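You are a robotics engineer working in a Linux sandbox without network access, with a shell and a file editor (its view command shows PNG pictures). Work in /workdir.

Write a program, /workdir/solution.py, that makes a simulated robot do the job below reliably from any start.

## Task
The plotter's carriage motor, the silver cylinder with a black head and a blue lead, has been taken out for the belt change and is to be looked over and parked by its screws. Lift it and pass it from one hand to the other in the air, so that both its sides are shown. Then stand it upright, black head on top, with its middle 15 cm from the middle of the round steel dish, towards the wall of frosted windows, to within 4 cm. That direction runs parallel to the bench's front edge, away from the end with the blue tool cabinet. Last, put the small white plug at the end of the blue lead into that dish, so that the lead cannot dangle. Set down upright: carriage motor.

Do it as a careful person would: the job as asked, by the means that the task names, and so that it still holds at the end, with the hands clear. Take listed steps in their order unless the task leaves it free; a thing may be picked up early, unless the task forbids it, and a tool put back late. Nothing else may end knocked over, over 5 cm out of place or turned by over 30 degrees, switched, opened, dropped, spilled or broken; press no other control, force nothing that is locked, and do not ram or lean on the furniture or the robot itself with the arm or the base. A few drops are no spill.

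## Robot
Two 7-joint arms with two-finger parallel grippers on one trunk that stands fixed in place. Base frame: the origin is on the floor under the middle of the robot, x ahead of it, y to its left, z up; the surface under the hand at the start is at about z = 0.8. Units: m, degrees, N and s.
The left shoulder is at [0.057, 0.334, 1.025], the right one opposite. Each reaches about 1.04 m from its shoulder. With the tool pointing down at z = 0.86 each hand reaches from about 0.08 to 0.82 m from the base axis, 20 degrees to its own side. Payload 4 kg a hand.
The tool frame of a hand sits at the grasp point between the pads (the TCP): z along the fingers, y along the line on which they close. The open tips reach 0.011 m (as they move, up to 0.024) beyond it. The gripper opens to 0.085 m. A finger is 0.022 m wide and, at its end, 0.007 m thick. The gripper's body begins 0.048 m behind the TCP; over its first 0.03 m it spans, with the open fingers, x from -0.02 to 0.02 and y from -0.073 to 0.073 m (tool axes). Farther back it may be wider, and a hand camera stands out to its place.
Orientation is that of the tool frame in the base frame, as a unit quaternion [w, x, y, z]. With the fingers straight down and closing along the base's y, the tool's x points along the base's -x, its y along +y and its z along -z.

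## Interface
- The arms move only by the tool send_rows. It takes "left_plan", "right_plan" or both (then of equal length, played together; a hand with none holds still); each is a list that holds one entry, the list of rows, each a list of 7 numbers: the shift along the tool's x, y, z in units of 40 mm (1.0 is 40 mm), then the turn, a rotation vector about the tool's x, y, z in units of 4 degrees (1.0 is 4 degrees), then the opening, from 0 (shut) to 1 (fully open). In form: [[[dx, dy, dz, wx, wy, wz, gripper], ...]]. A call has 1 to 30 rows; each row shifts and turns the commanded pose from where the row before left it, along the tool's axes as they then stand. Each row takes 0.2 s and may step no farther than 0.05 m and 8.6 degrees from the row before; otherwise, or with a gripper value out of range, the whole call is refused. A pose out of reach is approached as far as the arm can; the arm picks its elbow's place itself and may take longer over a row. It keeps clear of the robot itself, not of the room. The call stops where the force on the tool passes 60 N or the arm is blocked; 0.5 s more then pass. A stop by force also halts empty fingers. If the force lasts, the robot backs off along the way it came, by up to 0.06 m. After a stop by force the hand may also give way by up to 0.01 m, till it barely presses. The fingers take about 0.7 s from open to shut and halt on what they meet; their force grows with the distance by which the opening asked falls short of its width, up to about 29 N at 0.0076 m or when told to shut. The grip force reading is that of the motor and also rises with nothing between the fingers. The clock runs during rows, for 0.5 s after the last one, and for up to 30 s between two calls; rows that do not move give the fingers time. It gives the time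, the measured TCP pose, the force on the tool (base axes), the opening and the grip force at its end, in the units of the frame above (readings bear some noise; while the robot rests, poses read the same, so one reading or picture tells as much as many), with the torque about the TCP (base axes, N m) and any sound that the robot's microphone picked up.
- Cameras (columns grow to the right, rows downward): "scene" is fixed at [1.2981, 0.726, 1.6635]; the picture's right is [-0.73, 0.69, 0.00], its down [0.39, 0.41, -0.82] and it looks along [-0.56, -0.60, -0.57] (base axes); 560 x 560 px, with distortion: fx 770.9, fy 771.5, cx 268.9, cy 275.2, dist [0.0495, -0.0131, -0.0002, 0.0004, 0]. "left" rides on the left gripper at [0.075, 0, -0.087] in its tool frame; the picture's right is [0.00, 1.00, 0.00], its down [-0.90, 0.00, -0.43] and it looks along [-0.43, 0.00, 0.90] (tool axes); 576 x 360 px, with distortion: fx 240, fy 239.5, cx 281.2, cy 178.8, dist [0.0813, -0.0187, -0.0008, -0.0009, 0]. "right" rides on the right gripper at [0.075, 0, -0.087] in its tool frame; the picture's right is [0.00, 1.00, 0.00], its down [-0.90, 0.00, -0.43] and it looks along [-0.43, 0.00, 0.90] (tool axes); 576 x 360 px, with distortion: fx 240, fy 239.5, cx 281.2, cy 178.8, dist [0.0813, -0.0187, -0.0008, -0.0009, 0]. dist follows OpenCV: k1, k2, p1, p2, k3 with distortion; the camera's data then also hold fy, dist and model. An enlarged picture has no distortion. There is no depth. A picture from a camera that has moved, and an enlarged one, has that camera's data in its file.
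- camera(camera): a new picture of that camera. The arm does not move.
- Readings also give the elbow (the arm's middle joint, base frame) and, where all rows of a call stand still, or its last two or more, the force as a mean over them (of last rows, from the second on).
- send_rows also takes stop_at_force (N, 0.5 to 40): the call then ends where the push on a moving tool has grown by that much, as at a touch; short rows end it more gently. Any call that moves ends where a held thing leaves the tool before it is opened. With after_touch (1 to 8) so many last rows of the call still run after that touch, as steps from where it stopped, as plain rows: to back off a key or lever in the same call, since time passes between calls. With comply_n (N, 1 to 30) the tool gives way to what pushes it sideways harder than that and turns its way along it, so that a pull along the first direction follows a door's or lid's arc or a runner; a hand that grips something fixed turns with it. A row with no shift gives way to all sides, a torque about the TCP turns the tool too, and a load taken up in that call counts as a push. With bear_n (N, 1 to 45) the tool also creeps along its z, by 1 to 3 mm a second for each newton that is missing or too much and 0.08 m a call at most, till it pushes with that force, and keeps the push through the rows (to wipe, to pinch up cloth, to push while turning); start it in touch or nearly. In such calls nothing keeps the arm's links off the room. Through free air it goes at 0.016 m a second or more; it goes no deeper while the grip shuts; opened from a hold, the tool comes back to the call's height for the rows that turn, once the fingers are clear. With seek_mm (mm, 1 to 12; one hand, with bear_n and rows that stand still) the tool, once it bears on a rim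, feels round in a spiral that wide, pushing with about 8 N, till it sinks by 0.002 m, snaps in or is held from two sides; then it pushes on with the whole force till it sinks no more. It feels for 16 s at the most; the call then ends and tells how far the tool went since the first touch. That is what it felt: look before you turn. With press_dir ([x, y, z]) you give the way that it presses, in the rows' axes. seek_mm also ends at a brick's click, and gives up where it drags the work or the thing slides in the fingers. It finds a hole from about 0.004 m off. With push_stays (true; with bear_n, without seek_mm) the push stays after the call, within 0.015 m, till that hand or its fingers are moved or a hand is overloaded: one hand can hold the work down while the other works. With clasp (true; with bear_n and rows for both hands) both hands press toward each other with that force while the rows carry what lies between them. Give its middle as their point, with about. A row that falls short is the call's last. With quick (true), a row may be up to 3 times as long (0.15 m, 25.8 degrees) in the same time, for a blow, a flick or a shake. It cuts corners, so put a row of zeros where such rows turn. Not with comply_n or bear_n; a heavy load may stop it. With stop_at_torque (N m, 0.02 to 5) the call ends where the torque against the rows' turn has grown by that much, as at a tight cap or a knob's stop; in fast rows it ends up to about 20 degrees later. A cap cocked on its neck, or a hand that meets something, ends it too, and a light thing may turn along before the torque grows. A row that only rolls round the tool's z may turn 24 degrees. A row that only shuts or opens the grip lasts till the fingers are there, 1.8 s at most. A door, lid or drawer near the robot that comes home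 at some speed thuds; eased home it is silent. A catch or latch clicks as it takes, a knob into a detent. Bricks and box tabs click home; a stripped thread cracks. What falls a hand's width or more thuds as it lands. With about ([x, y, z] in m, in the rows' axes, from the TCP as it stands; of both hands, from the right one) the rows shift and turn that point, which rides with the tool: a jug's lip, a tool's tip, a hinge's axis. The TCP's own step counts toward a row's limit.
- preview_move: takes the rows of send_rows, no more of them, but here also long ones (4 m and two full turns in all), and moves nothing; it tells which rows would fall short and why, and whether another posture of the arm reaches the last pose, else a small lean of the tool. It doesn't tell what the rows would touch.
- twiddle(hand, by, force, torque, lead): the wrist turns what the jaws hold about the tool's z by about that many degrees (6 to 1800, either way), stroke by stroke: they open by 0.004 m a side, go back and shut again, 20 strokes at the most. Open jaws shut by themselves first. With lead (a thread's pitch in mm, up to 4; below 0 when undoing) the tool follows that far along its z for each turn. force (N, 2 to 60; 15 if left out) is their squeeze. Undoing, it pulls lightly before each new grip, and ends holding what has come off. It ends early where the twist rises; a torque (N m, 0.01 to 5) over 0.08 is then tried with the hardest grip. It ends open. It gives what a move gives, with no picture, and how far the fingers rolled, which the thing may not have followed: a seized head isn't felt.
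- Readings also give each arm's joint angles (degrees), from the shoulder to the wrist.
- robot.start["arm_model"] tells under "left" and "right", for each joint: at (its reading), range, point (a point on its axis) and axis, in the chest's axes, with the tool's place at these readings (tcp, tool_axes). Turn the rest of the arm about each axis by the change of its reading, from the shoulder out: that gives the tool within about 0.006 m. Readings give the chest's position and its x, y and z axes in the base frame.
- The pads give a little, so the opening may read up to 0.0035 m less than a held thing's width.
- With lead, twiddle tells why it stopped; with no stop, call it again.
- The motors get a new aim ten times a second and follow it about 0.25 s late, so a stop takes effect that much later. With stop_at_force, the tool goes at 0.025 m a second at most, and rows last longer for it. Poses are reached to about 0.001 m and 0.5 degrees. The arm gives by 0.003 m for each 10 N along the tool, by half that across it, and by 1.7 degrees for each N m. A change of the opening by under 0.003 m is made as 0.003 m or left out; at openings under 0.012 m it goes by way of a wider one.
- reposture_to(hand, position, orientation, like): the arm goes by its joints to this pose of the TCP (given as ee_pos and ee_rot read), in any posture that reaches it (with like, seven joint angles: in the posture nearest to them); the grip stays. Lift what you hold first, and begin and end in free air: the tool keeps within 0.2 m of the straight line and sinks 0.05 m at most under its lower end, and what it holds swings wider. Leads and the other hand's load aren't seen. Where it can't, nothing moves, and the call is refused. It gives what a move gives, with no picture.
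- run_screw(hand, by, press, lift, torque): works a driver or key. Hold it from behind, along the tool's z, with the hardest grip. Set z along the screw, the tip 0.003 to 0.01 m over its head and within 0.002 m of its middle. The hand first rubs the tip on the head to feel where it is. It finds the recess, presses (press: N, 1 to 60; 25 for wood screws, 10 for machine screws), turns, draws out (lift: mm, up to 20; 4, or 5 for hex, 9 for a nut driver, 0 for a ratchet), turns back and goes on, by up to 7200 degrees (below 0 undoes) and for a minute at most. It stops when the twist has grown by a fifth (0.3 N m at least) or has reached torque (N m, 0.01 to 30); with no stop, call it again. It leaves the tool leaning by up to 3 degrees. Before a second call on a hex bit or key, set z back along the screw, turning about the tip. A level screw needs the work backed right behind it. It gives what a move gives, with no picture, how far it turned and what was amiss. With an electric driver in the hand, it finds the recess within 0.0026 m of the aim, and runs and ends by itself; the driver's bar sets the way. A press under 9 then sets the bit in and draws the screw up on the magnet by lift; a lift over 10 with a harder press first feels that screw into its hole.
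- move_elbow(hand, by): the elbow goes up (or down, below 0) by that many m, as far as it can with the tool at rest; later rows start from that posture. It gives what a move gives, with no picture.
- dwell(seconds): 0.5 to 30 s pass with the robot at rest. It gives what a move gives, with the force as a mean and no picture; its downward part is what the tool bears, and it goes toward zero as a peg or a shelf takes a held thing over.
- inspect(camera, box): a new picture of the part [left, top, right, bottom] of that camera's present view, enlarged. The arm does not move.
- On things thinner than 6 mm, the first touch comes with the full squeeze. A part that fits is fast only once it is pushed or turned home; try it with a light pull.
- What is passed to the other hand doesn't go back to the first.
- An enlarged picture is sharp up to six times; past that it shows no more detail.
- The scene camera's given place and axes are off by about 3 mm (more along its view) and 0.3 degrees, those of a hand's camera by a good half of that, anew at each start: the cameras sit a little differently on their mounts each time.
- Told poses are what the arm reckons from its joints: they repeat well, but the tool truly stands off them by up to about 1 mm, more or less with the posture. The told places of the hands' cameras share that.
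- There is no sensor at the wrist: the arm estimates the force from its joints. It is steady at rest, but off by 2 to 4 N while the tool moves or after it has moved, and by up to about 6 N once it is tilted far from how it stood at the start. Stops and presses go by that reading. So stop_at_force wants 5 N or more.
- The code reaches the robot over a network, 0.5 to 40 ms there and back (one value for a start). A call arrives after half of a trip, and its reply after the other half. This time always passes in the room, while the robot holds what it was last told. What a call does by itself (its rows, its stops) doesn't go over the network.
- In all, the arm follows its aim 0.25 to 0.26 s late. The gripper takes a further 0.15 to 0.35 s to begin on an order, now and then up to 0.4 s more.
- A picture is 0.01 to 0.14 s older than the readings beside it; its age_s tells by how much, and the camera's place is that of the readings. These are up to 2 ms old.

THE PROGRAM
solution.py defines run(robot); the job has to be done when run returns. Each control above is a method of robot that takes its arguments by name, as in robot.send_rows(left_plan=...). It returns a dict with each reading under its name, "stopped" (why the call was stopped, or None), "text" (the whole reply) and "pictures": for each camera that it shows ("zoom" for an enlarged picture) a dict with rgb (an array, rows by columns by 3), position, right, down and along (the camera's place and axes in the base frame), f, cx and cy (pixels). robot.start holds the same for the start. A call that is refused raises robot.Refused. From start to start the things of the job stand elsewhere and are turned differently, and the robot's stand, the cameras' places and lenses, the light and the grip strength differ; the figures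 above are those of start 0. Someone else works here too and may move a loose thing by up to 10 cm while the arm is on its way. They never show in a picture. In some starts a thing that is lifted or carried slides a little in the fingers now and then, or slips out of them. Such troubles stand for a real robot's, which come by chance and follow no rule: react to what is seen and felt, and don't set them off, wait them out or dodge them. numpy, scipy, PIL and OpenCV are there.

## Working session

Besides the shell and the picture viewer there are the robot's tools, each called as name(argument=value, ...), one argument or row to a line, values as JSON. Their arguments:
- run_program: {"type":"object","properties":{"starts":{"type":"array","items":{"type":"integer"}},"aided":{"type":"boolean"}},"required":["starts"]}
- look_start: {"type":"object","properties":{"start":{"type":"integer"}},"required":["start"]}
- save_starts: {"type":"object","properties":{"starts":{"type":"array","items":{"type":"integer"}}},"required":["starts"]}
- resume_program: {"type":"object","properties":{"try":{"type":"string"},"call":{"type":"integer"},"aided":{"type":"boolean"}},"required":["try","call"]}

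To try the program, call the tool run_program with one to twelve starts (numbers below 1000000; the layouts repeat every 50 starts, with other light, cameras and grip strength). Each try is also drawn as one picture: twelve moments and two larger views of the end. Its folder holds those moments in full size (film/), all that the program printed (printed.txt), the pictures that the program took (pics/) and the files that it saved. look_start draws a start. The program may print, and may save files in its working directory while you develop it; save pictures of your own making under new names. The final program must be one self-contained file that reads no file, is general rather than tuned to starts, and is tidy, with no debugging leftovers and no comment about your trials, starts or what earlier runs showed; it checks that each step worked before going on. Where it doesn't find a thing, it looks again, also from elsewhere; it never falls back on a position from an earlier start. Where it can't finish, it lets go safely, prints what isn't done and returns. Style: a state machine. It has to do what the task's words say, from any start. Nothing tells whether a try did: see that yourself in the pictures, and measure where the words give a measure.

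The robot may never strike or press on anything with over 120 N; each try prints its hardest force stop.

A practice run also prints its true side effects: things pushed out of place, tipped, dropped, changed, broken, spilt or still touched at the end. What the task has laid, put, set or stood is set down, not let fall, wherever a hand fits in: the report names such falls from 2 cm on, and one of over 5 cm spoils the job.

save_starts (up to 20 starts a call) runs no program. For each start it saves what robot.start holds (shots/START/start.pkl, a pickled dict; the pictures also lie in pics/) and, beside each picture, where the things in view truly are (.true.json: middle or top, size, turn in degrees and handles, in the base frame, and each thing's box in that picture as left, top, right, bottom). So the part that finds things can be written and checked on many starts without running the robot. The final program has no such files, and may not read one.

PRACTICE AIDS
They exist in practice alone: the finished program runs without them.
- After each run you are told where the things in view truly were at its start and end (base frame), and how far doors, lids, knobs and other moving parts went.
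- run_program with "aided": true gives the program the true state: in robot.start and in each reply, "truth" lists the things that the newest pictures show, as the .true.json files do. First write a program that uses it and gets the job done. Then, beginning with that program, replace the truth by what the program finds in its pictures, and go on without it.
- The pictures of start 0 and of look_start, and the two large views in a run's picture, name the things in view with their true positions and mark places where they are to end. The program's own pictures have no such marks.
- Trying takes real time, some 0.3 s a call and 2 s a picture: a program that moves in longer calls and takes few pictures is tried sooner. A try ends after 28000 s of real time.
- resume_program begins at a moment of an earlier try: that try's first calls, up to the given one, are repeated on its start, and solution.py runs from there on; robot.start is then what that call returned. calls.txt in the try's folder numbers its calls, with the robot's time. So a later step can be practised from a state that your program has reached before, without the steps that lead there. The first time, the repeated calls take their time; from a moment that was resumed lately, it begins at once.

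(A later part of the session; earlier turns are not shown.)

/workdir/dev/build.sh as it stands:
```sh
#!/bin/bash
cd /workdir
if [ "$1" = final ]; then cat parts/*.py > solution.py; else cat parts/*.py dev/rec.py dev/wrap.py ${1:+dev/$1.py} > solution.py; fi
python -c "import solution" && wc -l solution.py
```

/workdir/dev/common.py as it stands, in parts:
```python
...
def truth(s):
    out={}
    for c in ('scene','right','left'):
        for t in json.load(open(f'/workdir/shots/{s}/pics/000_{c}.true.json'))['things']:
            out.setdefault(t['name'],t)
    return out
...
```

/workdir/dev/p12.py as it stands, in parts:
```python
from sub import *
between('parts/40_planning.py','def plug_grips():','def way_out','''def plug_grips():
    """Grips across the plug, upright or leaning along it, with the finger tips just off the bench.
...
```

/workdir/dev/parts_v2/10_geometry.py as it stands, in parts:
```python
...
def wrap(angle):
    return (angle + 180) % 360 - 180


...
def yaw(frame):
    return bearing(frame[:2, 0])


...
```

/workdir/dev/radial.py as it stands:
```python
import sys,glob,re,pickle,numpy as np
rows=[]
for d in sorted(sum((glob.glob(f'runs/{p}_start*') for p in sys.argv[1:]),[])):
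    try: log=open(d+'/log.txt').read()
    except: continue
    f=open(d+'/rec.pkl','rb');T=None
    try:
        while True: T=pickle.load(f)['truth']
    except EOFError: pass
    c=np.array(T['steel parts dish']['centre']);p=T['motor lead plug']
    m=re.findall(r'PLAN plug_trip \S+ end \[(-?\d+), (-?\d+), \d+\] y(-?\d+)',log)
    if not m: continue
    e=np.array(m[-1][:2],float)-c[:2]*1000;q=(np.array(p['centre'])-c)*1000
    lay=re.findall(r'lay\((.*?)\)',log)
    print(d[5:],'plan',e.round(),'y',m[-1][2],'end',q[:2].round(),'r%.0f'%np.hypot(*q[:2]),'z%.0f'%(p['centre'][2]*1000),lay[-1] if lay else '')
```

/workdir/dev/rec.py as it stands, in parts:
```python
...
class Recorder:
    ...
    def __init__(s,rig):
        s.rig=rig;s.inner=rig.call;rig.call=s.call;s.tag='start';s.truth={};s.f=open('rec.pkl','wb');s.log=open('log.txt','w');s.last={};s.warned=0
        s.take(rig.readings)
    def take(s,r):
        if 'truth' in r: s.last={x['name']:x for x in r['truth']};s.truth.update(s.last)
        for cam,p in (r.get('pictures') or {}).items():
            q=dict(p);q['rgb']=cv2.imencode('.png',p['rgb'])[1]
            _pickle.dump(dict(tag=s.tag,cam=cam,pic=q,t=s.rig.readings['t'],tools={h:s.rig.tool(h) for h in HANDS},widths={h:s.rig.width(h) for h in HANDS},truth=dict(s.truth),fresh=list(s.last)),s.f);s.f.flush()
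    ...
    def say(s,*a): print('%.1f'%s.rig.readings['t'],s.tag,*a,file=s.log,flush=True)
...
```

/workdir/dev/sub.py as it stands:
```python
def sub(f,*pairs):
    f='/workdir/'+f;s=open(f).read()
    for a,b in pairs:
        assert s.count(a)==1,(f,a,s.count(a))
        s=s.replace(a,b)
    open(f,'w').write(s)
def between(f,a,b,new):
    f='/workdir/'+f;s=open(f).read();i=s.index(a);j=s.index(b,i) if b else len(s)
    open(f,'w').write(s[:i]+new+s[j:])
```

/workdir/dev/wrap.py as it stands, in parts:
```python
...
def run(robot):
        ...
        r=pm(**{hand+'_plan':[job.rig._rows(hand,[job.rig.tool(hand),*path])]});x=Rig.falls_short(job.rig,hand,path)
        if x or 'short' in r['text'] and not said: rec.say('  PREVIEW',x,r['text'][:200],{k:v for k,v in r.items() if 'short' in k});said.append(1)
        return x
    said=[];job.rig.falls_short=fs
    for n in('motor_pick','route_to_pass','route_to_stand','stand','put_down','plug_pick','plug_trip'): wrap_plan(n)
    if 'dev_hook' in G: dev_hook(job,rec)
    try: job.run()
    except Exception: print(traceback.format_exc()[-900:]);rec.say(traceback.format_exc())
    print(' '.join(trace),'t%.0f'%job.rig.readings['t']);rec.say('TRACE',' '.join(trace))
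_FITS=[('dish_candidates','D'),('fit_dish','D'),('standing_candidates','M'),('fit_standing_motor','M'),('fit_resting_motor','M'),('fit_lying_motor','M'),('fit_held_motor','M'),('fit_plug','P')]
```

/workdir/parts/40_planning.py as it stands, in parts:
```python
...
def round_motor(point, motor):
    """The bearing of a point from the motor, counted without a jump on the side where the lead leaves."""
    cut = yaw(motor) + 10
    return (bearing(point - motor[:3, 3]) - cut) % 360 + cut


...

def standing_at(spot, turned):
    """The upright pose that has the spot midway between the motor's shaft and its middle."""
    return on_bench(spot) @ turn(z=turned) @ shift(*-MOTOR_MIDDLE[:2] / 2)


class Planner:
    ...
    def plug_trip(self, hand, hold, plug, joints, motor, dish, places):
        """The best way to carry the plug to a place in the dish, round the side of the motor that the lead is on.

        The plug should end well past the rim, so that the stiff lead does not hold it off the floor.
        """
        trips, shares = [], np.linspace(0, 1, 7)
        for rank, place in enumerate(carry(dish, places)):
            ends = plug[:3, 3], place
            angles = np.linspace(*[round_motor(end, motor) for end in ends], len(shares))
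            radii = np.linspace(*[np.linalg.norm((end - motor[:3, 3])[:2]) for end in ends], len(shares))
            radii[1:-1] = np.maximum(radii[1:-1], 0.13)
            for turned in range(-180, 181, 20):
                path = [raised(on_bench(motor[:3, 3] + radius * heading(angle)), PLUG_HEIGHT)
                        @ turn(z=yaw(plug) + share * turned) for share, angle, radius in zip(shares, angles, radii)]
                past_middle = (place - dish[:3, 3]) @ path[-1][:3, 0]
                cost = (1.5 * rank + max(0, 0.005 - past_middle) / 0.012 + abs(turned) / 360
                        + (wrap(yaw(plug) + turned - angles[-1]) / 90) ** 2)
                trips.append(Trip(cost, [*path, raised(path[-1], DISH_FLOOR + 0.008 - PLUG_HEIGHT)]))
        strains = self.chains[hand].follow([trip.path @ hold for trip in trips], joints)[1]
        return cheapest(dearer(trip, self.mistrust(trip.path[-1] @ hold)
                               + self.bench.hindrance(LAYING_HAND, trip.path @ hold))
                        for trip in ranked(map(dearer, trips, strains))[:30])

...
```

```bash
cd /workdir; python - <<'E'
import sys;sys.path.insert(0,'dev')
from sub import sub
sub('parts/40_planning.py',
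('''def standing_at(spot, turned):''','''def winding_cost(plug, motor, turned):
    """The cost of turning the plug further into a hook of its lead, which makes a loop that springs back."""
    hook = wrap(yaw(plug) - round_motor(plug[:3, 3], motor))
    return max(0, abs(hook) - 90) * max(0, np.sign(hook) * turned + 90) / 60 ** 2


def standing_at(spot, turned):'''),
("+ (wrap(yaw(plug) + turned - angles[-1]) / 90) ** 2)","+ (wrap(yaw(plug) + turned - angles[-1]) / 90) ** 2 + winding_cost(plug, motor, turned))"))
sub('dev/rec.py',("        if 'truth' in r: s.last=","        for x in r.get('truth',[]):\n            if x['name']=='cover screw' and 'steel parts dish' in s.truth:\n                d=(np.array(x['centre'])-s.truth['steel parts dish']['centre'])[:2]*1000;k=int(np.argmin(np.linalg.norm(d-[(-10,-3),(10,-19),(9,22)],axis=1)));s.screws[k]=(d.round().tolist(),x['yaw'])\n        if 'truth' in r: s.last="),
("s.last={};","s.last={};s.screws={};"))
sub('dev/wrap.py',("rec.say('TRACE'","rec.say('SCREWS',sorted(rec.screws.items()));rec.say('TRACE'"))
E
dev/build.sh
```

```text
1667 solution.py
```

run_program(
  starts=[8335,85,35,37],
  aided=true,
)

```text
start 8335: the program ran to its end; ended at 253 s after 159 calls; force stops 0; side effects: none; picture: runs/030_start8335/film.png
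truly, at the start (base frame, m): carriage motor middle [0.819, 0.026, 0.859], turned 93.0 degrees; service bench top [0.72, 0.07, 0.8], turned -90.0 degrees; motor lead plug middle [0.749, 0.175, 0.806], turned 90.0 degrees; steel parts dish middle [0.58, -0.08, 0.813], turned -90.0 degrees; cover screw middle [0.57, -0.083, 0.807], turned -135.0 degrees; cover screw middle [0.59, -0.099, 0.807], turned 100.0 degrees; cover screw middle [0.589, -0.058, 0.807], turned -130.0 degrees; star screwdriver middle [0.534, -0.35, 0.813], turned -90.0 degrees; foam swab middle [0.695, -0.242, 0.806], turned -87.0 degrees; felt oiler middle [0.678, -0.405, 0.807], turned -87.0 degrees; tension spring middle [0.779, 0.037, 0.912], turned 93.0 degrees; right bench drawer middle [0.56, -0.351, 0.691], slid to 0.0 (shut 0.0, open 0.33); rear mount screw middle [0.803, 0.001, 0.908], turned 93.0 degrees
truly, at the end (base frame, m): carriage motor middle [0.572, 0.077, 0.859], turned 59.0 degrees; service bench top [0.72, 0.07, 0.8], turned -90.0 degrees; motor lead plug middle [0.598, -0.085, 0.813], turned -86.0 degrees; steel parts dish middle [0.58, -0.08, 0.813], turned -90.0 degrees; star screwdriver middle [0.534, -0.35, 0.813], turned -90.0 degrees
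truly, parts that move: right bench drawer slides from 0 (shut) to 330 (open) mm: 0 at the start, 0 to 0 on the way, 0 at the end; motor pulley turns from 0 (shut) to 360 (open) degrees: -0 at the start, -0 to -0 on the way, 0 at the end; middle bench drawer slides from 0 (shut) to 330 (open) mm: 0 at the start, 0 to 0 on the way, 0 at the end; volts dial turns from 0 (shut) to 240 (open) degrees: 0 at the start, 0 to 0 on the way, 0 at the end; tester power switch turns from -12 (shut) to 12 (open) degrees: -12 at the start, -12 to -12 on the way, -12 at the end
s fm cm pm sm s fp lp s f t254

start 85: the program ran to its end; ended at 258 s after 159 calls; force stops 0; side effects: none; picture: runs/030_start85/film.png
truly, at the start (base frame, m): carriage motor middle [0.819, 0.026, 0.859], turned 93.0 degrees; service bench top [0.72, 0.07, 0.8], turned -90.0 degrees; motor lead plug middle [0.749, 0.175, 0.806], turned 90.0 degrees; steel parts dish middle [0.58, -0.08, 0.813], turned -90.0 degrees; cover screw middle [0.57, -0.083, 0.807], turned -135.0 degrees; cover screw middle [0.59, -0.099, 0.807], turned 100.0 degrees; cover screw middle [0.589, -0.058, 0.807], turned -130.0 degrees; star screwdriver middle [0.534, -0.35, 0.813], turned -90.0 degrees; foam swab middle [0.695, -0.242, 0.806], turned -87.0 degrees; felt oiler middle [0.678, -0.405, 0.807], turned -87.0 degrees; right bench drawer middle [0.56, -0.351, 0.691], slid to 0.0 (shut 0.0, open 0.33); tension spring middle [0.779, 0.037, 0.912], turned 93.0 degrees
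truly, at the end (base frame, m): carriage motor middle [0.576, 0.078, 0.859], turned 59.0 degrees; service bench top [0.72, 0.07, 0.8], turned -90.0 degrees; motor lead plug middle [0.596, -0.086, 0.812], turned -82.0 degrees; steel parts dish middle [0.58, -0.08, 0.813], turned -90.0 degrees; star screwdriver middle [0.534, -0.35, 0.813], turned -90.0 degrees
truly, parts that move: right bench drawer slides from 0 (shut) to 330 (open) mm: 0 at the start, 0 to 0 on the way, 0 at the end; motor pulley turns from 0 (shut) to 360 (open) degrees: -0 at the start, -0 to -0 on the way, -0 at the end; middle bench drawer slides from 0 (shut) to 330 (open) mm: 0 at the start, 0 to 0 on the way, 0 at the end; volts dial turns from 0 (shut) to 240 (open) degrees: 0 at the start, 0 to 0 on the way, 0 at the end; tester power switch turns from -12 (shut) to 12 (open) degrees: -12 at the start, -12 to -12 on the way, -12 at the end
s fm cm pm sm s fp lp s f t258

start 35: the program ran to its end; ended at 263 s after 160 calls; force stops 0; side effects: none; picture: runs/030_start35/film.png
truly, at the start (base frame, m): carriage motor middle [0.819, 0.026, 0.859], turned 93.0 degrees; service bench top [0.72, 0.07, 0.8], turned -90.0 degrees; motor lead plug middle [0.749, 0.175, 0.806], turned 90.0 degrees; steel parts dish middle [0.58, -0.08, 0.813], turned -90.0 degrees; cover screw middle [0.57, -0.083, 0.807], turned -135.0 degrees; cover screw middle [0.59, -0.099, 0.807], turned 100.0 degrees; cover screw middle [0.589, -0.058, 0.807], turned -130.0 degrees; star screwdriver middle [0.534, -0.35, 0.813], turned -90.0 degrees; sponge middle [0.735, 0.35, 0.816]; tension spring middle [0.779, 0.037, 0.912], turned 93.0 degrees; foam swab middle [0.695, -0.242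, 0.806], turned -87.0 degrees; middle bench drawer middle [0.56, 0.07, 0.691], slid to 0.0 (shut 0.0, open 0.33); rear mount screw middle [0.803, 0.001, 0.908], turned 93.0 degrees; right mount screw middle [0.826, 0.034, 0.908], turned 93.0 degrees; motor pulley middle [0.834, 0.017, 0.92], turned to -0.0 degrees (shut 0.0, open 360.0); felt oiler middle [0.678, -0.405, 0.807], turned -87.0 degrees
truly, at the end (base frame, m): carriage motor middle [0.577, 0.078, 0.859], turned 59.0 degrees; service bench top [0.72, 0.07, 0.8], turned -90.0 degrees; motor lead plug middle [0.6, -0.106, 0.815], turned -71.0 degrees; steel parts dish middle [0.58, -0.08, 0.813], turned -90.0 degrees; star screwdriver middle [0.534, -0.35, 0.813], turned -90.0 degrees
truly, parts that move: middle bench drawer slides from 0 (shut) to 330 (open) mm: 0 at the start, 0 to 0 on the way, 0 at the end; motor pulley turns from 0 (shut) to 360 (open) degrees: -0 at the start, -0 to -0 on the way, 0 at the end; right bench drawer slides from 0 (shut) to 330 (open) mm: 0 at the start, 0 to 0 on the way, 0 at the end; volts dial turns from 0 (shut) to 240 (open) degrees: 0 at the start, 0 to 0 on the way, 0 at the end; tester power switch turns from -12 (shut) to 12 (open) degrees: -12 at the start, -12 to -12 on the way, -12 at the end
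s fm cm pm sm s fp lp s f t262

start 37: the program ran to its end; ended at 266 s after 159 calls; force stops 0; side effects: none; picture: runs/030_start37/film.png
truly, at the start (base frame, m): carriage motor middle [0.792, -0.013, 0.859], turned 107.0 degrees; service bench top [0.72, 0.02, 0.8], turned -90.0 degrees; motor lead plug middle [0.749, 0.125, 0.806], turned 90.0 degrees; steel parts dish middle [0.58, -0.13, 0.813], turned -90.0 degrees; cover screw middle [0.57, -0.133, 0.807], turned -135.0 degrees; cover screw middle [0.59, -0.149, 0.807], turned 100.0 degrees; cover screw middle [0.589, -0.108, 0.807], turned -130.0 degrees; star screwdriver middle [0.534, -0.4, 0.813], turned -90.0 degrees; tension spring middle [0.752, -0.012, 0.912], turned 107.0 degrees; foam swab middle [0.695, -0.292, 0.806], turned -87.0 degrees; rear mount screw middle [0.784, -0.041, 0.908], turned 107.0 degrees; right mount screw middle [0.797, -0.004, 0.908], turned 107.0 degrees; motor pulley middle [0.809, -0.019, 0.92], turned to -0.0 degrees (shut 0.0, open 360.0); sponge middle [0.735, 0.3, 0.816]; left mount screw middle [0.821, -0.038, 0.908], turned 107.0 degrees; middle bench drawer middle [0.56, 0.02, 0.691], slid to 0.0 (shut 0.0, open 0.33)
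truly, at the end (base frame, m): carriage motor middle [0.576, 0.029, 0.859], turned 58.0 degrees; service bench top [0.72, 0.02, 0.8], turned -90.0 degrees; motor lead plug middle [0.602, -0.134, 0.814], turned -165.0 degrees; steel parts dish middle [0.58, -0.13, 0.813], turned -90.0 degrees; star screwdriver middle [0.534, -0.4, 0.813], turned -90.0 degrees
truly, parts that move: motor pulley turns from 0 (shut) to 360 (open) degrees: -0 at the start, -0 to -0 on the way, -0 at the end; middle bench drawer slides from 0 (shut) to 330 (open) mm: 0 at the start, 0 to 0 on the way, 0 at the end; volts dial turns from 0 (shut) to 240 (open) degrees: 0 at the start, 0 to 0 on the way, 0 at the end; tester power switch turns from -12 (shut) to 12 (open) degrees: -12 at the start, -12 to -12 on the way, -12 at the end; right bench drawer slides from 0 (shut) to 330 (open) mm: 0 at the start, 0 to 0 on the way, 0 at the end
s fm cm pm sm s fp lp s f t266
```

```bash
cd /workdir; python dev/radial.py 030; grep -h "SCREWS\|PLAN plug_" runs/030_*/log.txt | cut -d' ' -f3- | cut -c1-120
```

```text
030_start35 plan [19.  1.] y 13 end [ 20. -26.] r33 z815 -35, 65, 260
030_start37 plan [18.  1.] y -54 end [22. -4.] r22 z814 -35, 65, 260
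030_start8335 plan [19.  0.] y -3 end [18. -5.] r19 z813 -35, 65, 260
030_start85 plan [18.  1.] y 10 end [16. -6.] r17 z812 -35, 65, 260
  PLAN plug_pick 5.6 left az-155 p75
  PLAN plug_trip 2.0 end [599, -79, 815] y13 t0
SCREWS [(0, ([-10.0, -2.0], -137.0)), (1, ([11.0, -20.0], 113.0)), (2, ([9.0, 22.0], -130.0))]
  PLAN plug_pick 3.5 right az-24 p75
  PLAN plug_trip 0.8 end [598, -129, 815] y-54 t0
SCREWS [(0, ([-10.0, -3.0], -135.0)), (1, ([10.0, -19.0], 100.0)), (2, ([9.0, 22.0], -130.0))]
  PLAN plug_pick 4.0 right az-155 p75
  PLAN plug_trip 1.6 end [599, -80, 815] y-3 t0
SCREWS [(0, ([-10.0, -3.0], -136.0)), (1, ([10.0, -19.0], 101.0)), (2, ([9.0, 22.0], -130.0))]
  PLAN plug_pick 4.2 right az-155 p75
  PLAN plug_trip 1.8 end [598, -79, 815] y10 t0
SCREWS [(0, ([-10.0, -3.0], -136.0)), (1, ([10.0, -20.0], 110.0)), (2, ([9.0, 22.0], -130.0))]
```

```bash
cd /workdir; dev/build.sh final; cp solution.py dev/final_v3.py; diff dev/final_v2.py solution.py; awk 'length>120' solution.py | wc -l; python -c "
import random;random.seed();L=random.sample(range(50),10);print([random.randrange(200,19000)*50+l for l in L],L)"
```

```text
1564 solution.py
745,746c745,749
< def free_places(views, dish):
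<     """The smoothest places near the middle of the dish, which are those away from the screws."""
---
> def free_places(views, dish, entry):
>     """The places on the floor of the dish that are smoothest, and so free of screws.
> 
>     The lead crosses the rim at the entry and may draw the plug towards it, so that way has to be free too.
>     """
752,753c755,759
<     clutter = cv2.GaussianBlur(detail * (radius < 0.034), (0, 0), 8)
<     return peaks((1 - clutter / clutter.max()) * (radius < 0.014), points, 8, 3)
---
>     clutter = cv2.GaussianBlur(detail * (radius < 0.034), (0, 0), 6)
>     pull = (entry - points)[..., :2].transpose(2, 0, 1) / np.linalg.norm(entry - points, axis=2)
>     swept = np.max([ndimage.map_coordinates(clutter, np.indices(clutter.shape) + cells * pull, order=1)
>                     for cells in range(-4, 25, 4)], axis=0)
>     return peaks((1 - swept / clutter.max() - 5 * radius) * (radius < 0.02), points, 8, 2)
906a913,930
> def round_motor(point, motor):
>     """The bearing of a point from the motor, counted without a jump on the side where the lead leaves."""
>     cut = yaw(motor) + 10
>     return (bearing(point - motor[:3, 3]) - cut) % 360 + cut
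> 
> 
> def lead_entry(plug, motor, dish):
>     """Where the lead will cross the rim of the dish: towards the motor, on the side that the plug comes round."""
>     side = np.sign(round_motor(dish[:3, 3], motor) - round_motor(plug[:3, 3], motor))
>     return dish[:3, 3] + DISH_RADIUS * heading(bearing(motor[:3, 3] - dish[:3, 3]) + 45 * side)
> 
> 
> def winding_cost(plug, motor, turned):
>     """The cost of turning the plug further into a hook of its lead, which makes a loop that springs back."""
>     hook = wrap(yaw(plug) - round_motor(plug[:3, 3], motor))
>     return max(0, abs(hook) - 90) * max(0, np.sign(hook) * turned + 90) / 60 ** 2
> 
> 
1042c1066
<         trips, shares, cut = [], np.linspace(0, 1, 7), yaw(motor) + 10
---
>         trips, shares = [], np.linspace(0, 1, 7)
1044,1046c1068,1070
<             ends = [point - motor[:3, 3] for point in (plug[:3, 3], place)]
<             angles = np.linspace(*[(bearing(end) - cut) % 360 + cut for end in ends], len(shares))
<             radii = np.linspace(*[np.linalg.norm(end[:2]) for end in ends], len(shares))
---
>             ends = plug[:3, 3], place
>             angles = np.linspace(*[round_motor(end, motor) for end in ends], len(shares))
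>             radii = np.linspace(*[np.linalg.norm((end - motor[:3, 3])[:2]) for end in ends], len(shares))
1052,1053c1076,1077
<                 cost = (0.4 * rank + max(0, 0.005 - past_middle) / 0.012 + abs(turned) / 360
<                         + (wrap(yaw(plug) + turned - angles[-1]) / 90) ** 2)
---
>                 cost = (1.5 * rank + max(0, 0.005 - past_middle) / 0.012 + abs(turned) / 360
>                         + (wrap(yaw(plug) + turned - angles[-1]) / 90) ** 2 + winding_cost(plug, motor, turned))
1378d1401
<         self.places = carry(inverse(dish), [*free_places(dish_views, dish), dish[:3, 3]])
1386c1409,1413
<         return State.SURVEY if self.plug is None else State.FETCH_PLUG
---
>         if self.plug is None:
>             return State.SURVEY
>         free = free_places(dish_views, dish, lead_entry(self.plug, self.motor, dish))
>         self.places = carry(inverse(dish), [*free, dish[:3, 3]])
>         return State.FETCH_PLUG
0
[164990, 418101, 573092, 423802, 751588, 887536, 359937, 912218, 31744, 52955] [40, 1, 42, 2, 38, 36, 37, 18, 44, 5]
```

run_program(
  starts=[164990,418101,573092,423802,751588,887536,359937,912218,31744,52955],
  aided=false,
)

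```text
start 164990: the program ran to its end; ended at 267 s after 156 calls; force stops 0; side effects: none; picture: runs/031_start164990/film.png
truly, at the start (base frame, m): carriage motor middle [0.665, -0.048, 0.859], turned -161.0 degrees; service bench top [0.67, 0.07, 0.8], turned -90.0 degrees; motor lead plug middle [0.741, 0.144, 0.806], turned 19.0 degrees; steel parts dish middle [0.53, -0.08, 0.813], turned -90.0 degrees; cover screw middle [0.52, -0.083, 0.807], turned -135.0 degrees; cover screw middle [0.54, -0.099, 0.807], turned 100.0 degrees; tension spring middle [0.665, -0.089, 0.912], turned -161.0 degrees; cover screw middle [0.539, -0.058, 0.807], turned -130.0 degrees; right mount screw middle [0.655, -0.043, 0.908], turned -161.0 degrees; motor pulley middle [0.67, -0.031, 0.92], turned to -0.0 degrees (shut 0.0, open 360.0); rear mount screw middle [0.693, -0.055, 0.908], turned -161.0 degrees; left mount screw middle [0.689, -0.018, 0.908], turned -161.0 degrees; star screwdriver middle [0.484, -0.35, 0.813], turned -90.0 degrees; foam swab middle [0.645, -0.242, 0.806], turned -87.0 degrees; felt oiler middle [0.628, -0.405, 0.807], turned -87.0 degrees; right bench drawer middle [0.51, -0.351, 0.691], slid to 0.0 (shut 0.0, open 0.33)
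truly, at the end (base frame, m): carriage motor middle [0.522, 0.069, 0.859], turned 134.0 degrees; service bench top [0.67, 0.07, 0.8], turned -90.0 degrees; motor lead plug middle [0.563, -0.067, 0.814], turned -121.0 degrees; steel parts dish middle [0.53, -0.08, 0.813], turned -90.0 degrees; star screwdriver middle [0.484, -0.35, 0.813], turned -90.0 degrees; felt oiler middle [0.628, -0.405, 0.807], turned -87.0 degrees
truly, parts that move: motor pulley turns from 0 (shut) to 360 (open) degrees: -0 at the start, -0 to -0 on the way, -0 at the end; right bench drawer slides from 0 (shut) to 330 (open) mm: 0 at the start, 0 to 0 on the way, 0 at the end; volts dial turns from 0 (shut) to 240 (open) degrees: 0 at the start, 0 to 0 on the way, 0 at the end; middle bench drawer slides from 0 (shut) to 330 (open) mm: 0 at the start, 0 to 0 on the way, 0 at the end; tester power switch turns from -12 (shut) to 12 (open) degrees: -12 at the start, -12 to -12 on the way, -12 at the end

start 418101: the program ran to its end; ended at 263 s after 159 calls; force stops 0; side effects: none; picture: runs/031_start418101/film.png
truly, at the start (base frame, m): carriage motor middle [0.751, -0.034, 0.859], turned -42.0 degrees; motor lead plug middle [0.547, -0.06, 0.806], turned 138.0 degrees; steel parts dish middle [0.58, -0.13, 0.813], turned -90.0 degrees; sponge middle [0.735, 0.3, 0.816]; cover screw middle [0.57, -0.133, 0.807], turned -135.0 degrees; motor lead middle [0.642, 0.014, 0.803]; cover screw middle [0.59, -0.149, 0.807], turned 100.0 degrees; rear mount screw middle [0.744, -0.006, 0.908], turned -42.0 degrees; cover screw middle [0.589, -0.108, 0.807], turned -130.0 degrees; motor pulley middle [0.734, -0.038, 0.92], turned to -0.0 degrees (shut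 0.0, open 360.0); star screwdriver middle [0.534, -0.4, 0.813], turned -90.0 degrees; right mount screw middle [0.752, -0.045, 0.908], turned -42.0 degrees; tension spring middle [0.787, -0.014, 0.912], turned -42.0 degrees; left bench drawer middle [0.56, 0.441, 0.691], slid to 0.0 (shut 0.0, open 0.33); middle bench drawer middle [0.56, 0.02, 0.691], slid to 0.0 (shut 0.0, open 0.33); foam swab middle [0.695, -0.292, 0.806], turned -87.0 degrees
truly, at the end (base frame, m): carriage motor middle [0.589, 0.017, 0.859], turned -15.0 degrees; service bench top [0.72, 0.02, 0.8], turned -90.0 degrees; motor lead plug middle [0.571, -0.114, 0.816], turned -180.0 degrees; steel parts dish middle [0.58, -0.13, 0.813], turned -90.0 degrees; star screwdriver middle [0.534, -0.4, 0.813], turned -90.0 degrees; felt oiler middle [0.678, -0.455, 0.807], turned -87.0 degrees
truly, parts that move: motor pulley turns from 0 (shut) to 360 (open) degrees: -0 at the start, -0 to -0 on the way, -0 at the end; left bench drawer slides from 0 (shut) to 330 (open) mm: 0 at the start, 0 to 0 on the way, 0 at the end; middle bench drawer slides from 0 (shut) to 330 (open) mm: 0 at the start, 0 to 0 on the way, 0 at the end; volts dial turns from 0 (shut) to 240 (open) degrees: 0 at the start, 0 to 0 on the way, 0 at the end; tester power switch turns from -12 (shut) to 12 (open) degrees: -12 at the start, -12 to -12 on the way, -12 at the end

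start 573092: the program ran to its end; ended at 263 s after 156 calls; force stops 0; side effects: none; picture: runs/031_start573092/film.png
truly, at the start (base frame, m): carriage motor middle [0.752, -0.066, 0.859], turned 139.0 degrees; service bench top [0.72, 0.02, 0.8], turned -90.0 degrees; motor lead plug middle [0.956, -0.037, 0.806], turned -41.0 degrees; steel parts dish middle [0.58, -0.13, 0.813], turned -90.0 degrees; cover screw middle [0.57, -0.133, 0.807], turned -135.0 degrees; cover screw middle [0.59, -0.149, 0.807], turned 100.0 degrees; cover screw middle [0.589, -0.108, 0.807], turned -130.0 degrees; tension spring middle [0.717, -0.086, 0.912], turned 139.0 degrees; rear mount screw middle [0.76, -0.094, 0.908], turned 139.0 degrees; right mount screw middle [0.751, -0.055, 0.908], turned 139.0 degrees; motor pulley middle [0.769, -0.062, 0.92], turned to -0.0 degrees (shut 0.0, open 360.0); middle bench drawer middle [0.56, 0.02, 0.691], slid to 0.0 (shut 0.0, open 0.33); sponge middle [0.735, 0.3, 0.816]; left mount screw middle [0.79, -0.072, 0.908], turned 139.0 degrees; star screwdriver middle [0.534, -0.4, 0.813], turned -90.0 degrees; foam swab middle [0.695, -0.292, 0.806], turned -87.0 degrees
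truly, at the end (base frame, m): carriage motor middle [0.571, 0.018, 0.859], turned 134.0 degrees; service bench top [0.72, 0.02, 0.8], turned -90.0 degrees; motor lead plug middle [0.601, -0.129, 0.814], turned -156.0 degrees; steel parts dish middle [0.58, -0.13, 0.813], turned -90.0 degrees; star screwdriver middle [0.534, -0.4, 0.813], turned -90.0 degrees
truly, parts that move: motor pulley turns from 0 (shut) to 360 (open) degrees: -0 at the start, -0 to -0 on the way, 0 at the end; middle bench drawer slides from 0 (shut) to 330 (open) mm: 0 at the start, 0 to 0 on the way, 0 at the end; volts dial turns from 0 (shut) to 240 (open) degrees: 0 at the start, 0 to 0 on the way, 0 at the end; tester power switch turns from -12 (shut) to 12 (open) degrees: -12 at the start, -12 to -12 on the way, -12 at the end; right bench drawer slides from 0 (shut) to 330 (open) mm: 0 at the start, 0 to 0 on the way, 0 at the end

start 423802: the program ran to its end; ended at 265 s after 155 calls; force stops 0; side effects: none; picture: runs/031_start423802/film.png
truly, at the start (base frame, m): carriage motor middle [0.651, 0.084, 0.859], turned 96.0 degrees; service bench top [0.72, -0.03, 0.8], turned -90.0 degrees; motor lead plug middle [0.819, -0.035, 0.806], turned -84.0 degrees; steel parts dish middle [0.58, -0.18, 0.813], turned -90.0 degrees; tension spring middle [0.611, 0.094, 0.912], turned 96.0 degrees; rear mount screw middle [0.637, 0.058, 0.908], turned 96.0 degrees; right mount screw middle [0.657, 0.093, 0.908], turned 96.0 degrees; motor pulley middle [0.666, 0.076, 0.92], turned to -0.0 degrees (shut 0.0, open 360.0); cover screw middle [0.57, -0.183, 0.807], turned -135.0 degrees; left mount screw middle [0.674, 0.054, 0.908], turned 96.0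 degrees; cover screw middle [0.59, -0.199, 0.807], turned 100.0 degrees; cover screw middle [0.589, -0.158, 0.807], turned -130.0 degrees; star screwdriver middle [0.534, -0.45, 0.813], turned -90.0 degrees; foam swab middle [0.695, -0.342, 0.806], turned -87.0 degrees; sponge middle [0.735, 0.25, 0.816]
truly, at the end (base frame, m): carriage motor middle [0.572, -0.031, 0.859], turned 134.0 degrees; service bench top [0.72, -0.03, 0.8], turned -90.0 degrees; motor lead plug middle [0.603, -0.18, 0.814], turned -160.0 degrees; steel parts dish middle [0.58, -0.18, 0.813], turned -90.0 degrees; star screwdriver middle [0.534, -0.45, 0.813], turned -90.0 degrees; felt oiler middle [0.678, -0.505, 0.807], turned -87.0 degrees
truly, parts that move: motor pulley turns from 0 (shut) to 360 (open) degrees: -0 at the start, -0 to -0 on the way, -0 at the end; volts dial turns from 0 (shut) to 240 (open) degrees: 0 at the start, 0 to 0 on the way, 0 at the end; tester power switch turns from -12 (shut) to 12 (open) degrees: -12 at the start, -12 to -12 on the way, -12 at the end; left bench drawer slides from 0 (shut) to 330 (open) mm: 0 at the start, 0 to 0 on the way, 0 at the end; middle bench drawer slides from 0 (shut) to 330 (open) mm: 0 at the start, 0 to 0 on the way, 0 at the end

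start 751588: the program ran to its end; ended at 274 s after 157 calls; force stops 0; side effects: none; picture: runs/031_start751588/film.png
truly, at the start (base frame, m): carriage motor middle [0.855, 0.016, 0.859], turned 13.0 degrees; service bench top [0.77, 0.02, 0.8], turned -90.0 degrees; motor lead plug middle [0.758, -0.166, 0.806], turned -167.0 degrees; steel parts dish middle [0.63, -0.13, 0.813], turned -90.0 degrees; cover screw middle [0.62, -0.133, 0.807], turned -135.0 degrees; cover screw middle [0.64, -0.149, 0.807], turned 100.0 degrees; cover screw middle [0.639, -0.108, 0.807], turned -130.0 degrees; star screwdriver middle [0.584, -0.4, 0.813], turned -90.0 degrees
truly, at the end (base frame, m): carriage motor middle [0.633, 0.024, 0.859], turned -12.0 degrees; service bench top [0.77, 0.02, 0.8], turned -90.0 degrees; motor lead plug middle [0.614, -0.109, 0.823], turned -149.0 degrees; steel parts dish middle [0.63, -0.13, 0.813], turned -90.0 degrees; star screwdriver middle [0.584, -0.4, 0.813], turned -90.0 degrees
truly, parts that move: motor pulley turns from 0 (shut) to 360 (open) degrees: -0 at the start, -0 to -0 on the way, -0 at the end; volts dial turns from 0 (shut) to 240 (open) degrees: 0 at the start, 0 to 0 on the way, 0 at the end; middle bench drawer slides from 0 (shut) to 330 (open) mm: 0 at the start, 0 to 0 on the way, 0 at the end; tester power switch turns from -12 (shut) to 12 (open) degrees: -12 at the start, -12 to -12 on the way, -12 at the end; left bench drawer slides from 0 (shut) to 330 (open) mm: 0 at the start, 0 to 0 on the way, 0 at the end; right bench drawer slides from 0 (shut) to 330 (open) mm: 0 at the start, 0 to 0 on the way, 0 at the end

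start 887536: the program ran to its end; ended at 265 s after 156 calls; force stops 0; side effects: none; picture: runs/031_start887536/film.png
truly, at the start (base frame, m): carriage motor middle [0.749, -0.007, 0.859], turned -88.0 degrees; service bench top [0.72, 0.02, 0.8], turned -90.0 degrees; motor lead plug middle [0.589, 0.123, 0.806], turned 92.0 degrees; steel parts dish middle [0.58, -0.13, 0.813], turned -90.0 degrees; left mount screw middle [0.727, 0.024, 0.908], turned -88.0 degrees; sponge middle [0.735, 0.3, 0.816]; motor lead middle [0.709, 0.105, 0.803]; motor pulley middle [0.734, 0.002, 0.92], turned to -0.0 degrees (shut 0.0, open 360.0); rear mount screw middle [0.765, 0.017, 0.908], turned -88.0 degrees; cover screw middle [0.57, -0.133, 0.807], turned -135.0 degrees; right mount screw middle [0.742, -0.015, 0.908], turned -88.0 degrees; cover screw middle [0.59, -0.149, 0.807], turned 100.0 degrees; cover screw middle [0.589, -0.108, 0.807], turned -130.0 degrees; tension spring middle [0.788, -0.019, 0.912], turned -88.0 degrees; star screwdriver middle [0.534, -0.4, 0.813], turned -90.0 degrees; middle bench drawer middle [0.56, 0.02, 0.691], slid to 0.0 (shut 0.0, open 0.33)
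truly, at the end (base frame, m): carriage motor middle [0.582, 0.026, 0.859], turned -14.0 degrees; service bench top [0.72, 0.02, 0.8], turned -90.0 degrees; motor lead plug middle [0.567, -0.118, 0.813], turned 137.0 degrees; steel parts dish middle [0.58, -0.13, 0.813], turned -90.0 degrees; star screwdriver middle [0.534, -0.4, 0.813], turned -90.0 degrees; felt oiler middle [0.678, -0.455, 0.807], turned -87.0 degrees
truly, parts that move: motor pulley turns from 0 (shut) to 360 (open) degrees: -0 at the start, -0 to -0 on the way, 0 at the end; middle bench drawer slides from 0 (shut) to 330 (open) mm: 0 at the start, 0 to 0 on the way, 0 at the end; volts dial turns from 0 (shut) to 240 (open) degrees: 0 at the start, 0 to 0 on the way, 0 at the end; tester power switch turns from -12 (shut) to 12 (open) degrees: -12 at the start, -12 to -12 on the way, -12 at the end; left bench drawer slides from 0 (shut) to 330 (open) mm: 0 at the start, 0 to 0 on the way, 0 at the end

start 359937: the program ran to its end; ended at 261 s after 157 calls; force stops 0; side effects: none; picture: runs/031_start359937/film.png
truly, at the start (base frame, m): carriage motor middle [0.792, -0.013, 0.859], turned 107.0 degrees; service bench top [0.72, 0.02, 0.8], turned -90.0 degrees; motor lead plug middle [0.749, 0.125, 0.806], turned 90.0 degrees; steel parts dish middle [0.58, -0.13, 0.813], turned -90.0 degrees; cover screw middle [0.57, -0.133, 0.807], turned -135.0 degrees; cover screw middle [0.59, -0.149, 0.807], turned 100.0 degrees; cover screw middle [0.589, -0.108, 0.807], turned -130.0 degrees; tension spring middle [0.752, -0.012, 0.912], turned 107.0 degrees; foam swab middle [0.695, -0.292, 0.806], turned -87.0 degrees; star screwdriver middle [0.534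, -0.4, 0.813], turned -90.0 degrees; rear mount screw middle [0.784, -0.041, 0.908], turned 107.0 degrees; motor pulley middle [0.809, -0.019, 0.92], turned to -0.0 degrees (shut 0.0, open 360.0); right mount screw middle [0.797, -0.003, 0.908], turned 107.0 degrees; left mount screw middle [0.821, -0.038, 0.908], turned 107.0 degrees; felt oiler middle [0.678, -0.455, 0.807], turned -87.0 degrees; middle bench drawer middle [0.56, 0.02, 0.691], slid to 0.0 (shut 0.0, open 0.33)
truly, at the end (base frame, m): carriage motor middle [0.577, 0.027, 0.859], turned 58.0 degrees; service bench top [0.72, 0.02, 0.8], turned -90.0 degrees; motor lead plug middle [0.6, -0.139, 0.818], turned -99.0 degrees; steel parts dish middle [0.58, -0.13, 0.813], turned -90.0 degrees; star screwdriver middle [0.534, -0.4, 0.813], turned -90.0 degrees
truly, parts that move: motor pulley turns from 0 (shut) to 360 (open) degrees: -0 at the start, -0 to -0 on the way, 0 at the end; middle bench drawer slides from 0 (shut) to 330 (open) mm: 0 at the start, 0 to 0 on the way, 0 at the end; volts dial turns from 0 (shut) to 240 (open) degrees: 0 at the start, 0 to 0 on the way, 0 at the end; tester power switch turns from -12 (shut) to 12 (open) degrees: -12 at the start, -12 to -12 on the way, -12 at the end; right bench drawer slides from 0 (shut) to 330 (open) mm: 0 at the start, 0 to 0 on the way, 0 at the end

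start 912218: the program ran to its end; ended at 949 s after 598 calls; force stops 0; side effects: none; picture: runs/031_start912218/film.png
truly, at the start (base frame, m): carriage motor middle [0.73, -0.031, 0.859], turned -58.0 degrees; service bench top [0.72, 0.07, 0.8], turned -90.0 degrees; motor lead plug middle [0.527, 0.001, 0.806], turned 122.0 degrees; steel parts dish middle [0.58, -0.08, 0.813], turned -90.0 degrees; cover screw middle [0.57, -0.083, 0.807], turned -135.0 degrees; cover screw middle [0.59, -0.099, 0.807], turned 100.0 degrees; left mount screw middle [0.696, -0.015, 0.908], turned -58.0 degrees; motor pulley middle [0.712, -0.03, 0.92], turned to -0.0 degrees (shut 0.0, open 360.0); cover screw middle [0.589, -0.058, 0.807], turned -130.0 degrees; sponge middle [0.735, 0.35, 0.816]; motor lead middle [0.639, 0.046, 0.803]; tension spring middle [0.77, -0.022, 0.912], turned -58.0 degrees; star screwdriver middle [0.534, -0.35, 0.813], turned -90.0 degrees; foam swab middle [0.695, -0.242, 0.806], turned -87.0 degrees; middle bench drawer middle [0.56, 0.07, 0.691], slid to 0.0 (shut 0.0, open 0.33); left bench drawer middle [0.56, 0.491, 0.691], slid to 0.0 (shut 0.0, open 0.33)
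truly, at the end (base frame, m): carriage motor middle [0.589, 0.076, 0.859], turned -34.0 degrees; service bench top [0.72, 0.07, 0.8], turned -90.0 degrees; motor lead plug middle [0.571, -0.055, 0.815], turned -102.0 degrees; steel parts dish middle [0.58, -0.08, 0.813], turned -90.0 degrees; star screwdriver middle [0.534, -0.35, 0.813], turned -90.0 degrees
truly, parts that move: motor pulley turns from 0 (shut) to 360 (open) degrees: -0 at the start, -0 to -0 on the way, -0 at the end; middle bench drawer slides from 0 (shut) to 330 (open) mm: 0 at the start, 0 to 0 on the way, 0 at the end; left bench drawer slides from 0 (shut) to 330 (open) mm: 0 at the start, 0 to 0 on the way, 0 at the end; volts dial turns from 0 (shut) to 240 (open) degrees: 0 at the start, 0 to 0 on the way, 0 at the end; tester power switch turns from -12 (shut) to 12 (open) degrees: -12 at the start, -12 to -12 on the way, -12 at the end; right bench drawer slides from 0 (shut) to 330 (open) mm: 0 at the start, 0 to 0 on the way, 0 at the end

start 31744: the program ran to its end; ended at 255 s after 155 calls; force stops 0; side effects: none; picture: runs/031_start31744/film.png
truly, at the start (base frame, m): carriage motor middle [0.75, 0.029, 0.859], turned -168.0 degrees; motor lead plug middle [0.699, 0.125, 0.806], turned 90.0 degrees; steel parts dish middle [0.53, -0.13, 0.813], turned -90.0 degrees; cover screw middle [0.52, -0.133, 0.807], turned -135.0 degrees; cover screw middle [0.54, -0.149, 0.807], turned 100.0 degrees; cover screw middle [0.539, -0.108, 0.807], turned -130.0 degrees; tension spring middle [0.744, -0.011, 0.912], turned -168.0 degrees; foam swab middle [0.645, -0.292, 0.806], turned -87.0 degrees; star screwdriver middle [0.484, -0.4, 0.813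], turned -90.0 degrees; right mount screw middle [0.74, 0.035, 0.908], turned -168.0 degrees; motor pulley middle [0.756, 0.046, 0.92], turned to -0.0 degrees (shut 0.0, open 360.0); rear mount screw middle [0.777, 0.018, 0.908], turned -168.0 degrees; sponge middle [0.685, 0.3, 0.816]; middle bench drawer middle [0.51, 0.02, 0.691], slid to 0.0 (shut 0.0, open 0.33); left mount screw middle [0.777, 0.056, 0.908], turned -168.0 degrees; felt oiler middle [0.628, -0.455, 0.807], turned -87.0 degrees
truly, at the end (base frame, m): carriage motor middle [0.522, 0.016, 0.859], turned 149.0 degrees; service bench top [0.67, 0.02, 0.8], turned -90.0 degrees; motor lead plug middle [0.55, -0.135, 0.814], turned 180.0 degrees; steel parts dish middle [0.53, -0.13, 0.813], turned -90.0 degrees; star screwdriver middle [0.484, -0.4, 0.813], turned -90.0 degrees; felt oiler middle [0.628, -0.455, 0.807], turned -87.0 degrees
truly, parts that move: motor pulley turns from 0 (shut) to 360 (open) degrees: -0 at the start, -0 to -0 on the way, -0 at the end; middle bench drawer slides from 0 (shut) to 330 (open) mm: 0 at the start, 0 to 0 on the way, 0 at the end; volts dial turns from 0 (shut) to 240 (open) degrees: 0 at the start, 0 to 0 on the way, 0 at the end; tester power switch turns from -12 (shut) to 12 (open) degrees: -12 at the start, -12 to -12 on the way, -12 at the end; right bench drawer slides from 0 (shut) to 330 (open) mm: 0 at the start, 0 to 0 on the way, 0 at the end

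start 52955: the program ran to its end; ended at 267 s after 155 calls; force stops 0; side effects: none; picture: runs/031_start52955/film.png
truly, at the start (base frame, m): carriage motor middle [0.666, 0.134, 0.859], turned 117.0 degrees; service bench top [0.72, 0.02, 0.8], turned -90.0 degrees; motor lead plug middle [0.865, 0.083, 0.806], turned -63.0 degrees; steel parts dish middle [0.58, -0.13, 0.813], turned -90.0 degrees; cover screw middle [0.57, -0.133, 0.807], turned -135.0 degrees; cover screw middle [0.589, -0.108, 0.807], turned -130.0 degrees; cover screw middle [0.59, -0.149, 0.807], turned 100.0 degrees; tension spring middle [0.625, 0.129, 0.912], turned 117.0 degrees; rear mount screw middle [0.662, 0.105, 0.908], turned 117.0 degrees; right mount screw middle [0.669, 0.144, 0.908], turned 117.0 degrees; motor pulley middle [0.683, 0.131, 0.92], turned to -0.0 degrees (shut 0.0, open 360.0); left mount screw middle [0.699, 0.114, 0.908], turned 117.0 degrees; star screwdriver middle [0.534, -0.4, 0.813], turned -90.0 degrees; foam swab middle [0.695, -0.292, 0.806], turned -87.0 degrees; middle bench drawer middle [0.56, 0.02, 0.691], slid to 0.0 (shut 0.0, open 0.33); motor lead middle [0.749, 0.048, 0.803]
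truly, at the end (base frame, m): carriage motor middle [0.569, 0.019, 0.859], turned 133.0 degrees; service bench top [0.72, 0.02, 0.8], turned -90.0 degrees; motor lead plug middle [0.599, -0.125, 0.814], turned -175.0 degrees; steel parts dish middle [0.58, -0.13, 0.813], turned -90.0 degrees; star screwdriver middle [0.534, -0.4, 0.813], turned -90.0 degrees; felt oiler middle [0.678, -0.455, 0.807], turned -87.0 degrees
truly, parts that move: motor pulley turns from 0 (shut) to 360 (open) degrees: -0 at the start, -0 to -0 on the way, 0 at the end; middle bench drawer slides from 0 (shut) to 330 (open) mm: 0 at the start, 0 to 0 on the way, 0 at the end; volts dial turns from 0 (shut) to 240 (open) degrees: 0 at the start, 0 to 0 on the way, 0 at the end; tester power switch turns from -12 (shut) to 12 (open) degrees: -12 at the start, -12 to -12 on the way, -12 at the end; right bench drawer slides from 0 (shut) to 330 (open) mm: 0 at the start, 0 to 0 on the way, 0 at the end
```

```bash
cd /workdir; ls runs | grep '^031'; for d in runs/031_*; do echo "== $d"; cat $d/printed.txt | tail -20; done
```

```text
031_start164990
031_start31744
031_start359937
031_start418101
031_start423802
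031_start52955
031_start573092
031_start751588
031_start887536
031_start912218
== runs/031_start164990
== runs/031_start31744
== runs/031_start359937
== runs/031_start418101
== runs/031_start423802
== runs/031_start52955
== runs/031_start573092
== runs/031_start751588
== runs/031_start887536
== runs/031_start912218
```

```bash
cd /workdir; cat dev/proof.py; cat dev/ends.py; cat dev/topdown.py; ls runs/031_start912218; cmp solution.py dev/final_v3.py && echo same
```

```text
import sys,glob,json,cv2,numpy as np
cols=[]
for run in sys.argv[1:]:
    fs=sorted(glob.glob(f'runs/{run}/pics/*.png'));kind=[f.split('_')[-1][:-4] for f in fs]
    sc=[i for i,k in enumerate(kind) if k=='scene']
    # the scene picture of the last stand_motor: third from the end are survey, lay_plug, survey
    held=sc[-4];z=[i for i in range(held) if kind[i]=='zoom']
    last=max(i for i,k in enumerate(kind) if k!='zoom');e=[i for i in range(last,len(fs))if kind[i]=='zoom']
    def sq(i):
        im=cv2.imread(fs[i]);h,w=im.shape[:2]
        if kind[i]=='scene': return cv2.resize(im[60:500,60:500],(300,300))[30:270]
        return cv2.resize(im[:,w//2-h*5//8:w//2+h*5//8],(300,240))
    c=np.vstack([sq(z[-4]),sq(held),sq(e[1])]);cv2.putText(c,run[4:],(4,16),0,.55,(0,255,0),2);cols.append(c)
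cv2.imwrite('view/a.png',np.vstack([np.hstack(cols[:5]),np.hstack(cols[5:])]))
import sys,glob,json,cv2,numpy as np
# dish close-ups of the last survey: first pair of zooms after the last wide picture
tiles=[]
for run in sys.argv[1:]:
    fs=sorted(glob.glob(f'runs/{run}/pics/*.png'))
    last=max(i for i,f in enumerate(fs) if 'zoom' not in f)
    z=[f for f in fs[last:] if 'zoom' in f][:4]
    row=[cv2.resize(cv2.imread(f),(384,240)) for f in z]
    while len(row)<4: row.append(np.zeros((240,384,3),np.uint8))
    im=np.hstack(row);cv2.putText(im,run,(4,16),0,.55,(0,255,0),2);tiles.append(im)
cv2.imwrite('view/a.png',np.vstack(tiles))
import sys,glob,json,cv2,numpy as np
sys.path.insert(0,'/workdir');import solution as S
def top(f):
    p=json.load(open(f[:-3]+'json'));p['rgb']=cv2.imread(f);L=S.Lens(S.Lens.frame_of(p),p)
    o=L.frame[:3,3];d=L.frame[:3,:3]@np.r_[(np.array(L.shape[::-1])/2-L.centre)/L.focal,1];c=o+d*(0.82-o[2])/d[2]
    pts=S.plane_around(c,0.042,0.0004,0.007)
    return cv2.remap(p['rgb'],L.project(pts).astype(np.float32),None,cv2.INTER_CUBIC)[::-1,::-1].copy()
tiles=[]
for run in sys.argv[1:]:
    fs=sorted(glob.glob(f'runs/{run}/pics/*.png'));z=[f for f in fs if 'zoom' in f]
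    last=max(i for i,f in enumerate(fs) if 'zoom' not in f);e=[f for f in fs[last:] if 'zoom' in f]
    t=np.vstack([top(z[0]),top(e[0])]);cv2.putText(t,run,(4,16),0,.5,(0,255,0),2);tiles.append(t)
cv2.imwrite('view/a.png',np.hstack(tiles))
calls.txt
film
film.png
pics
printed.txt
solution.py
same
```

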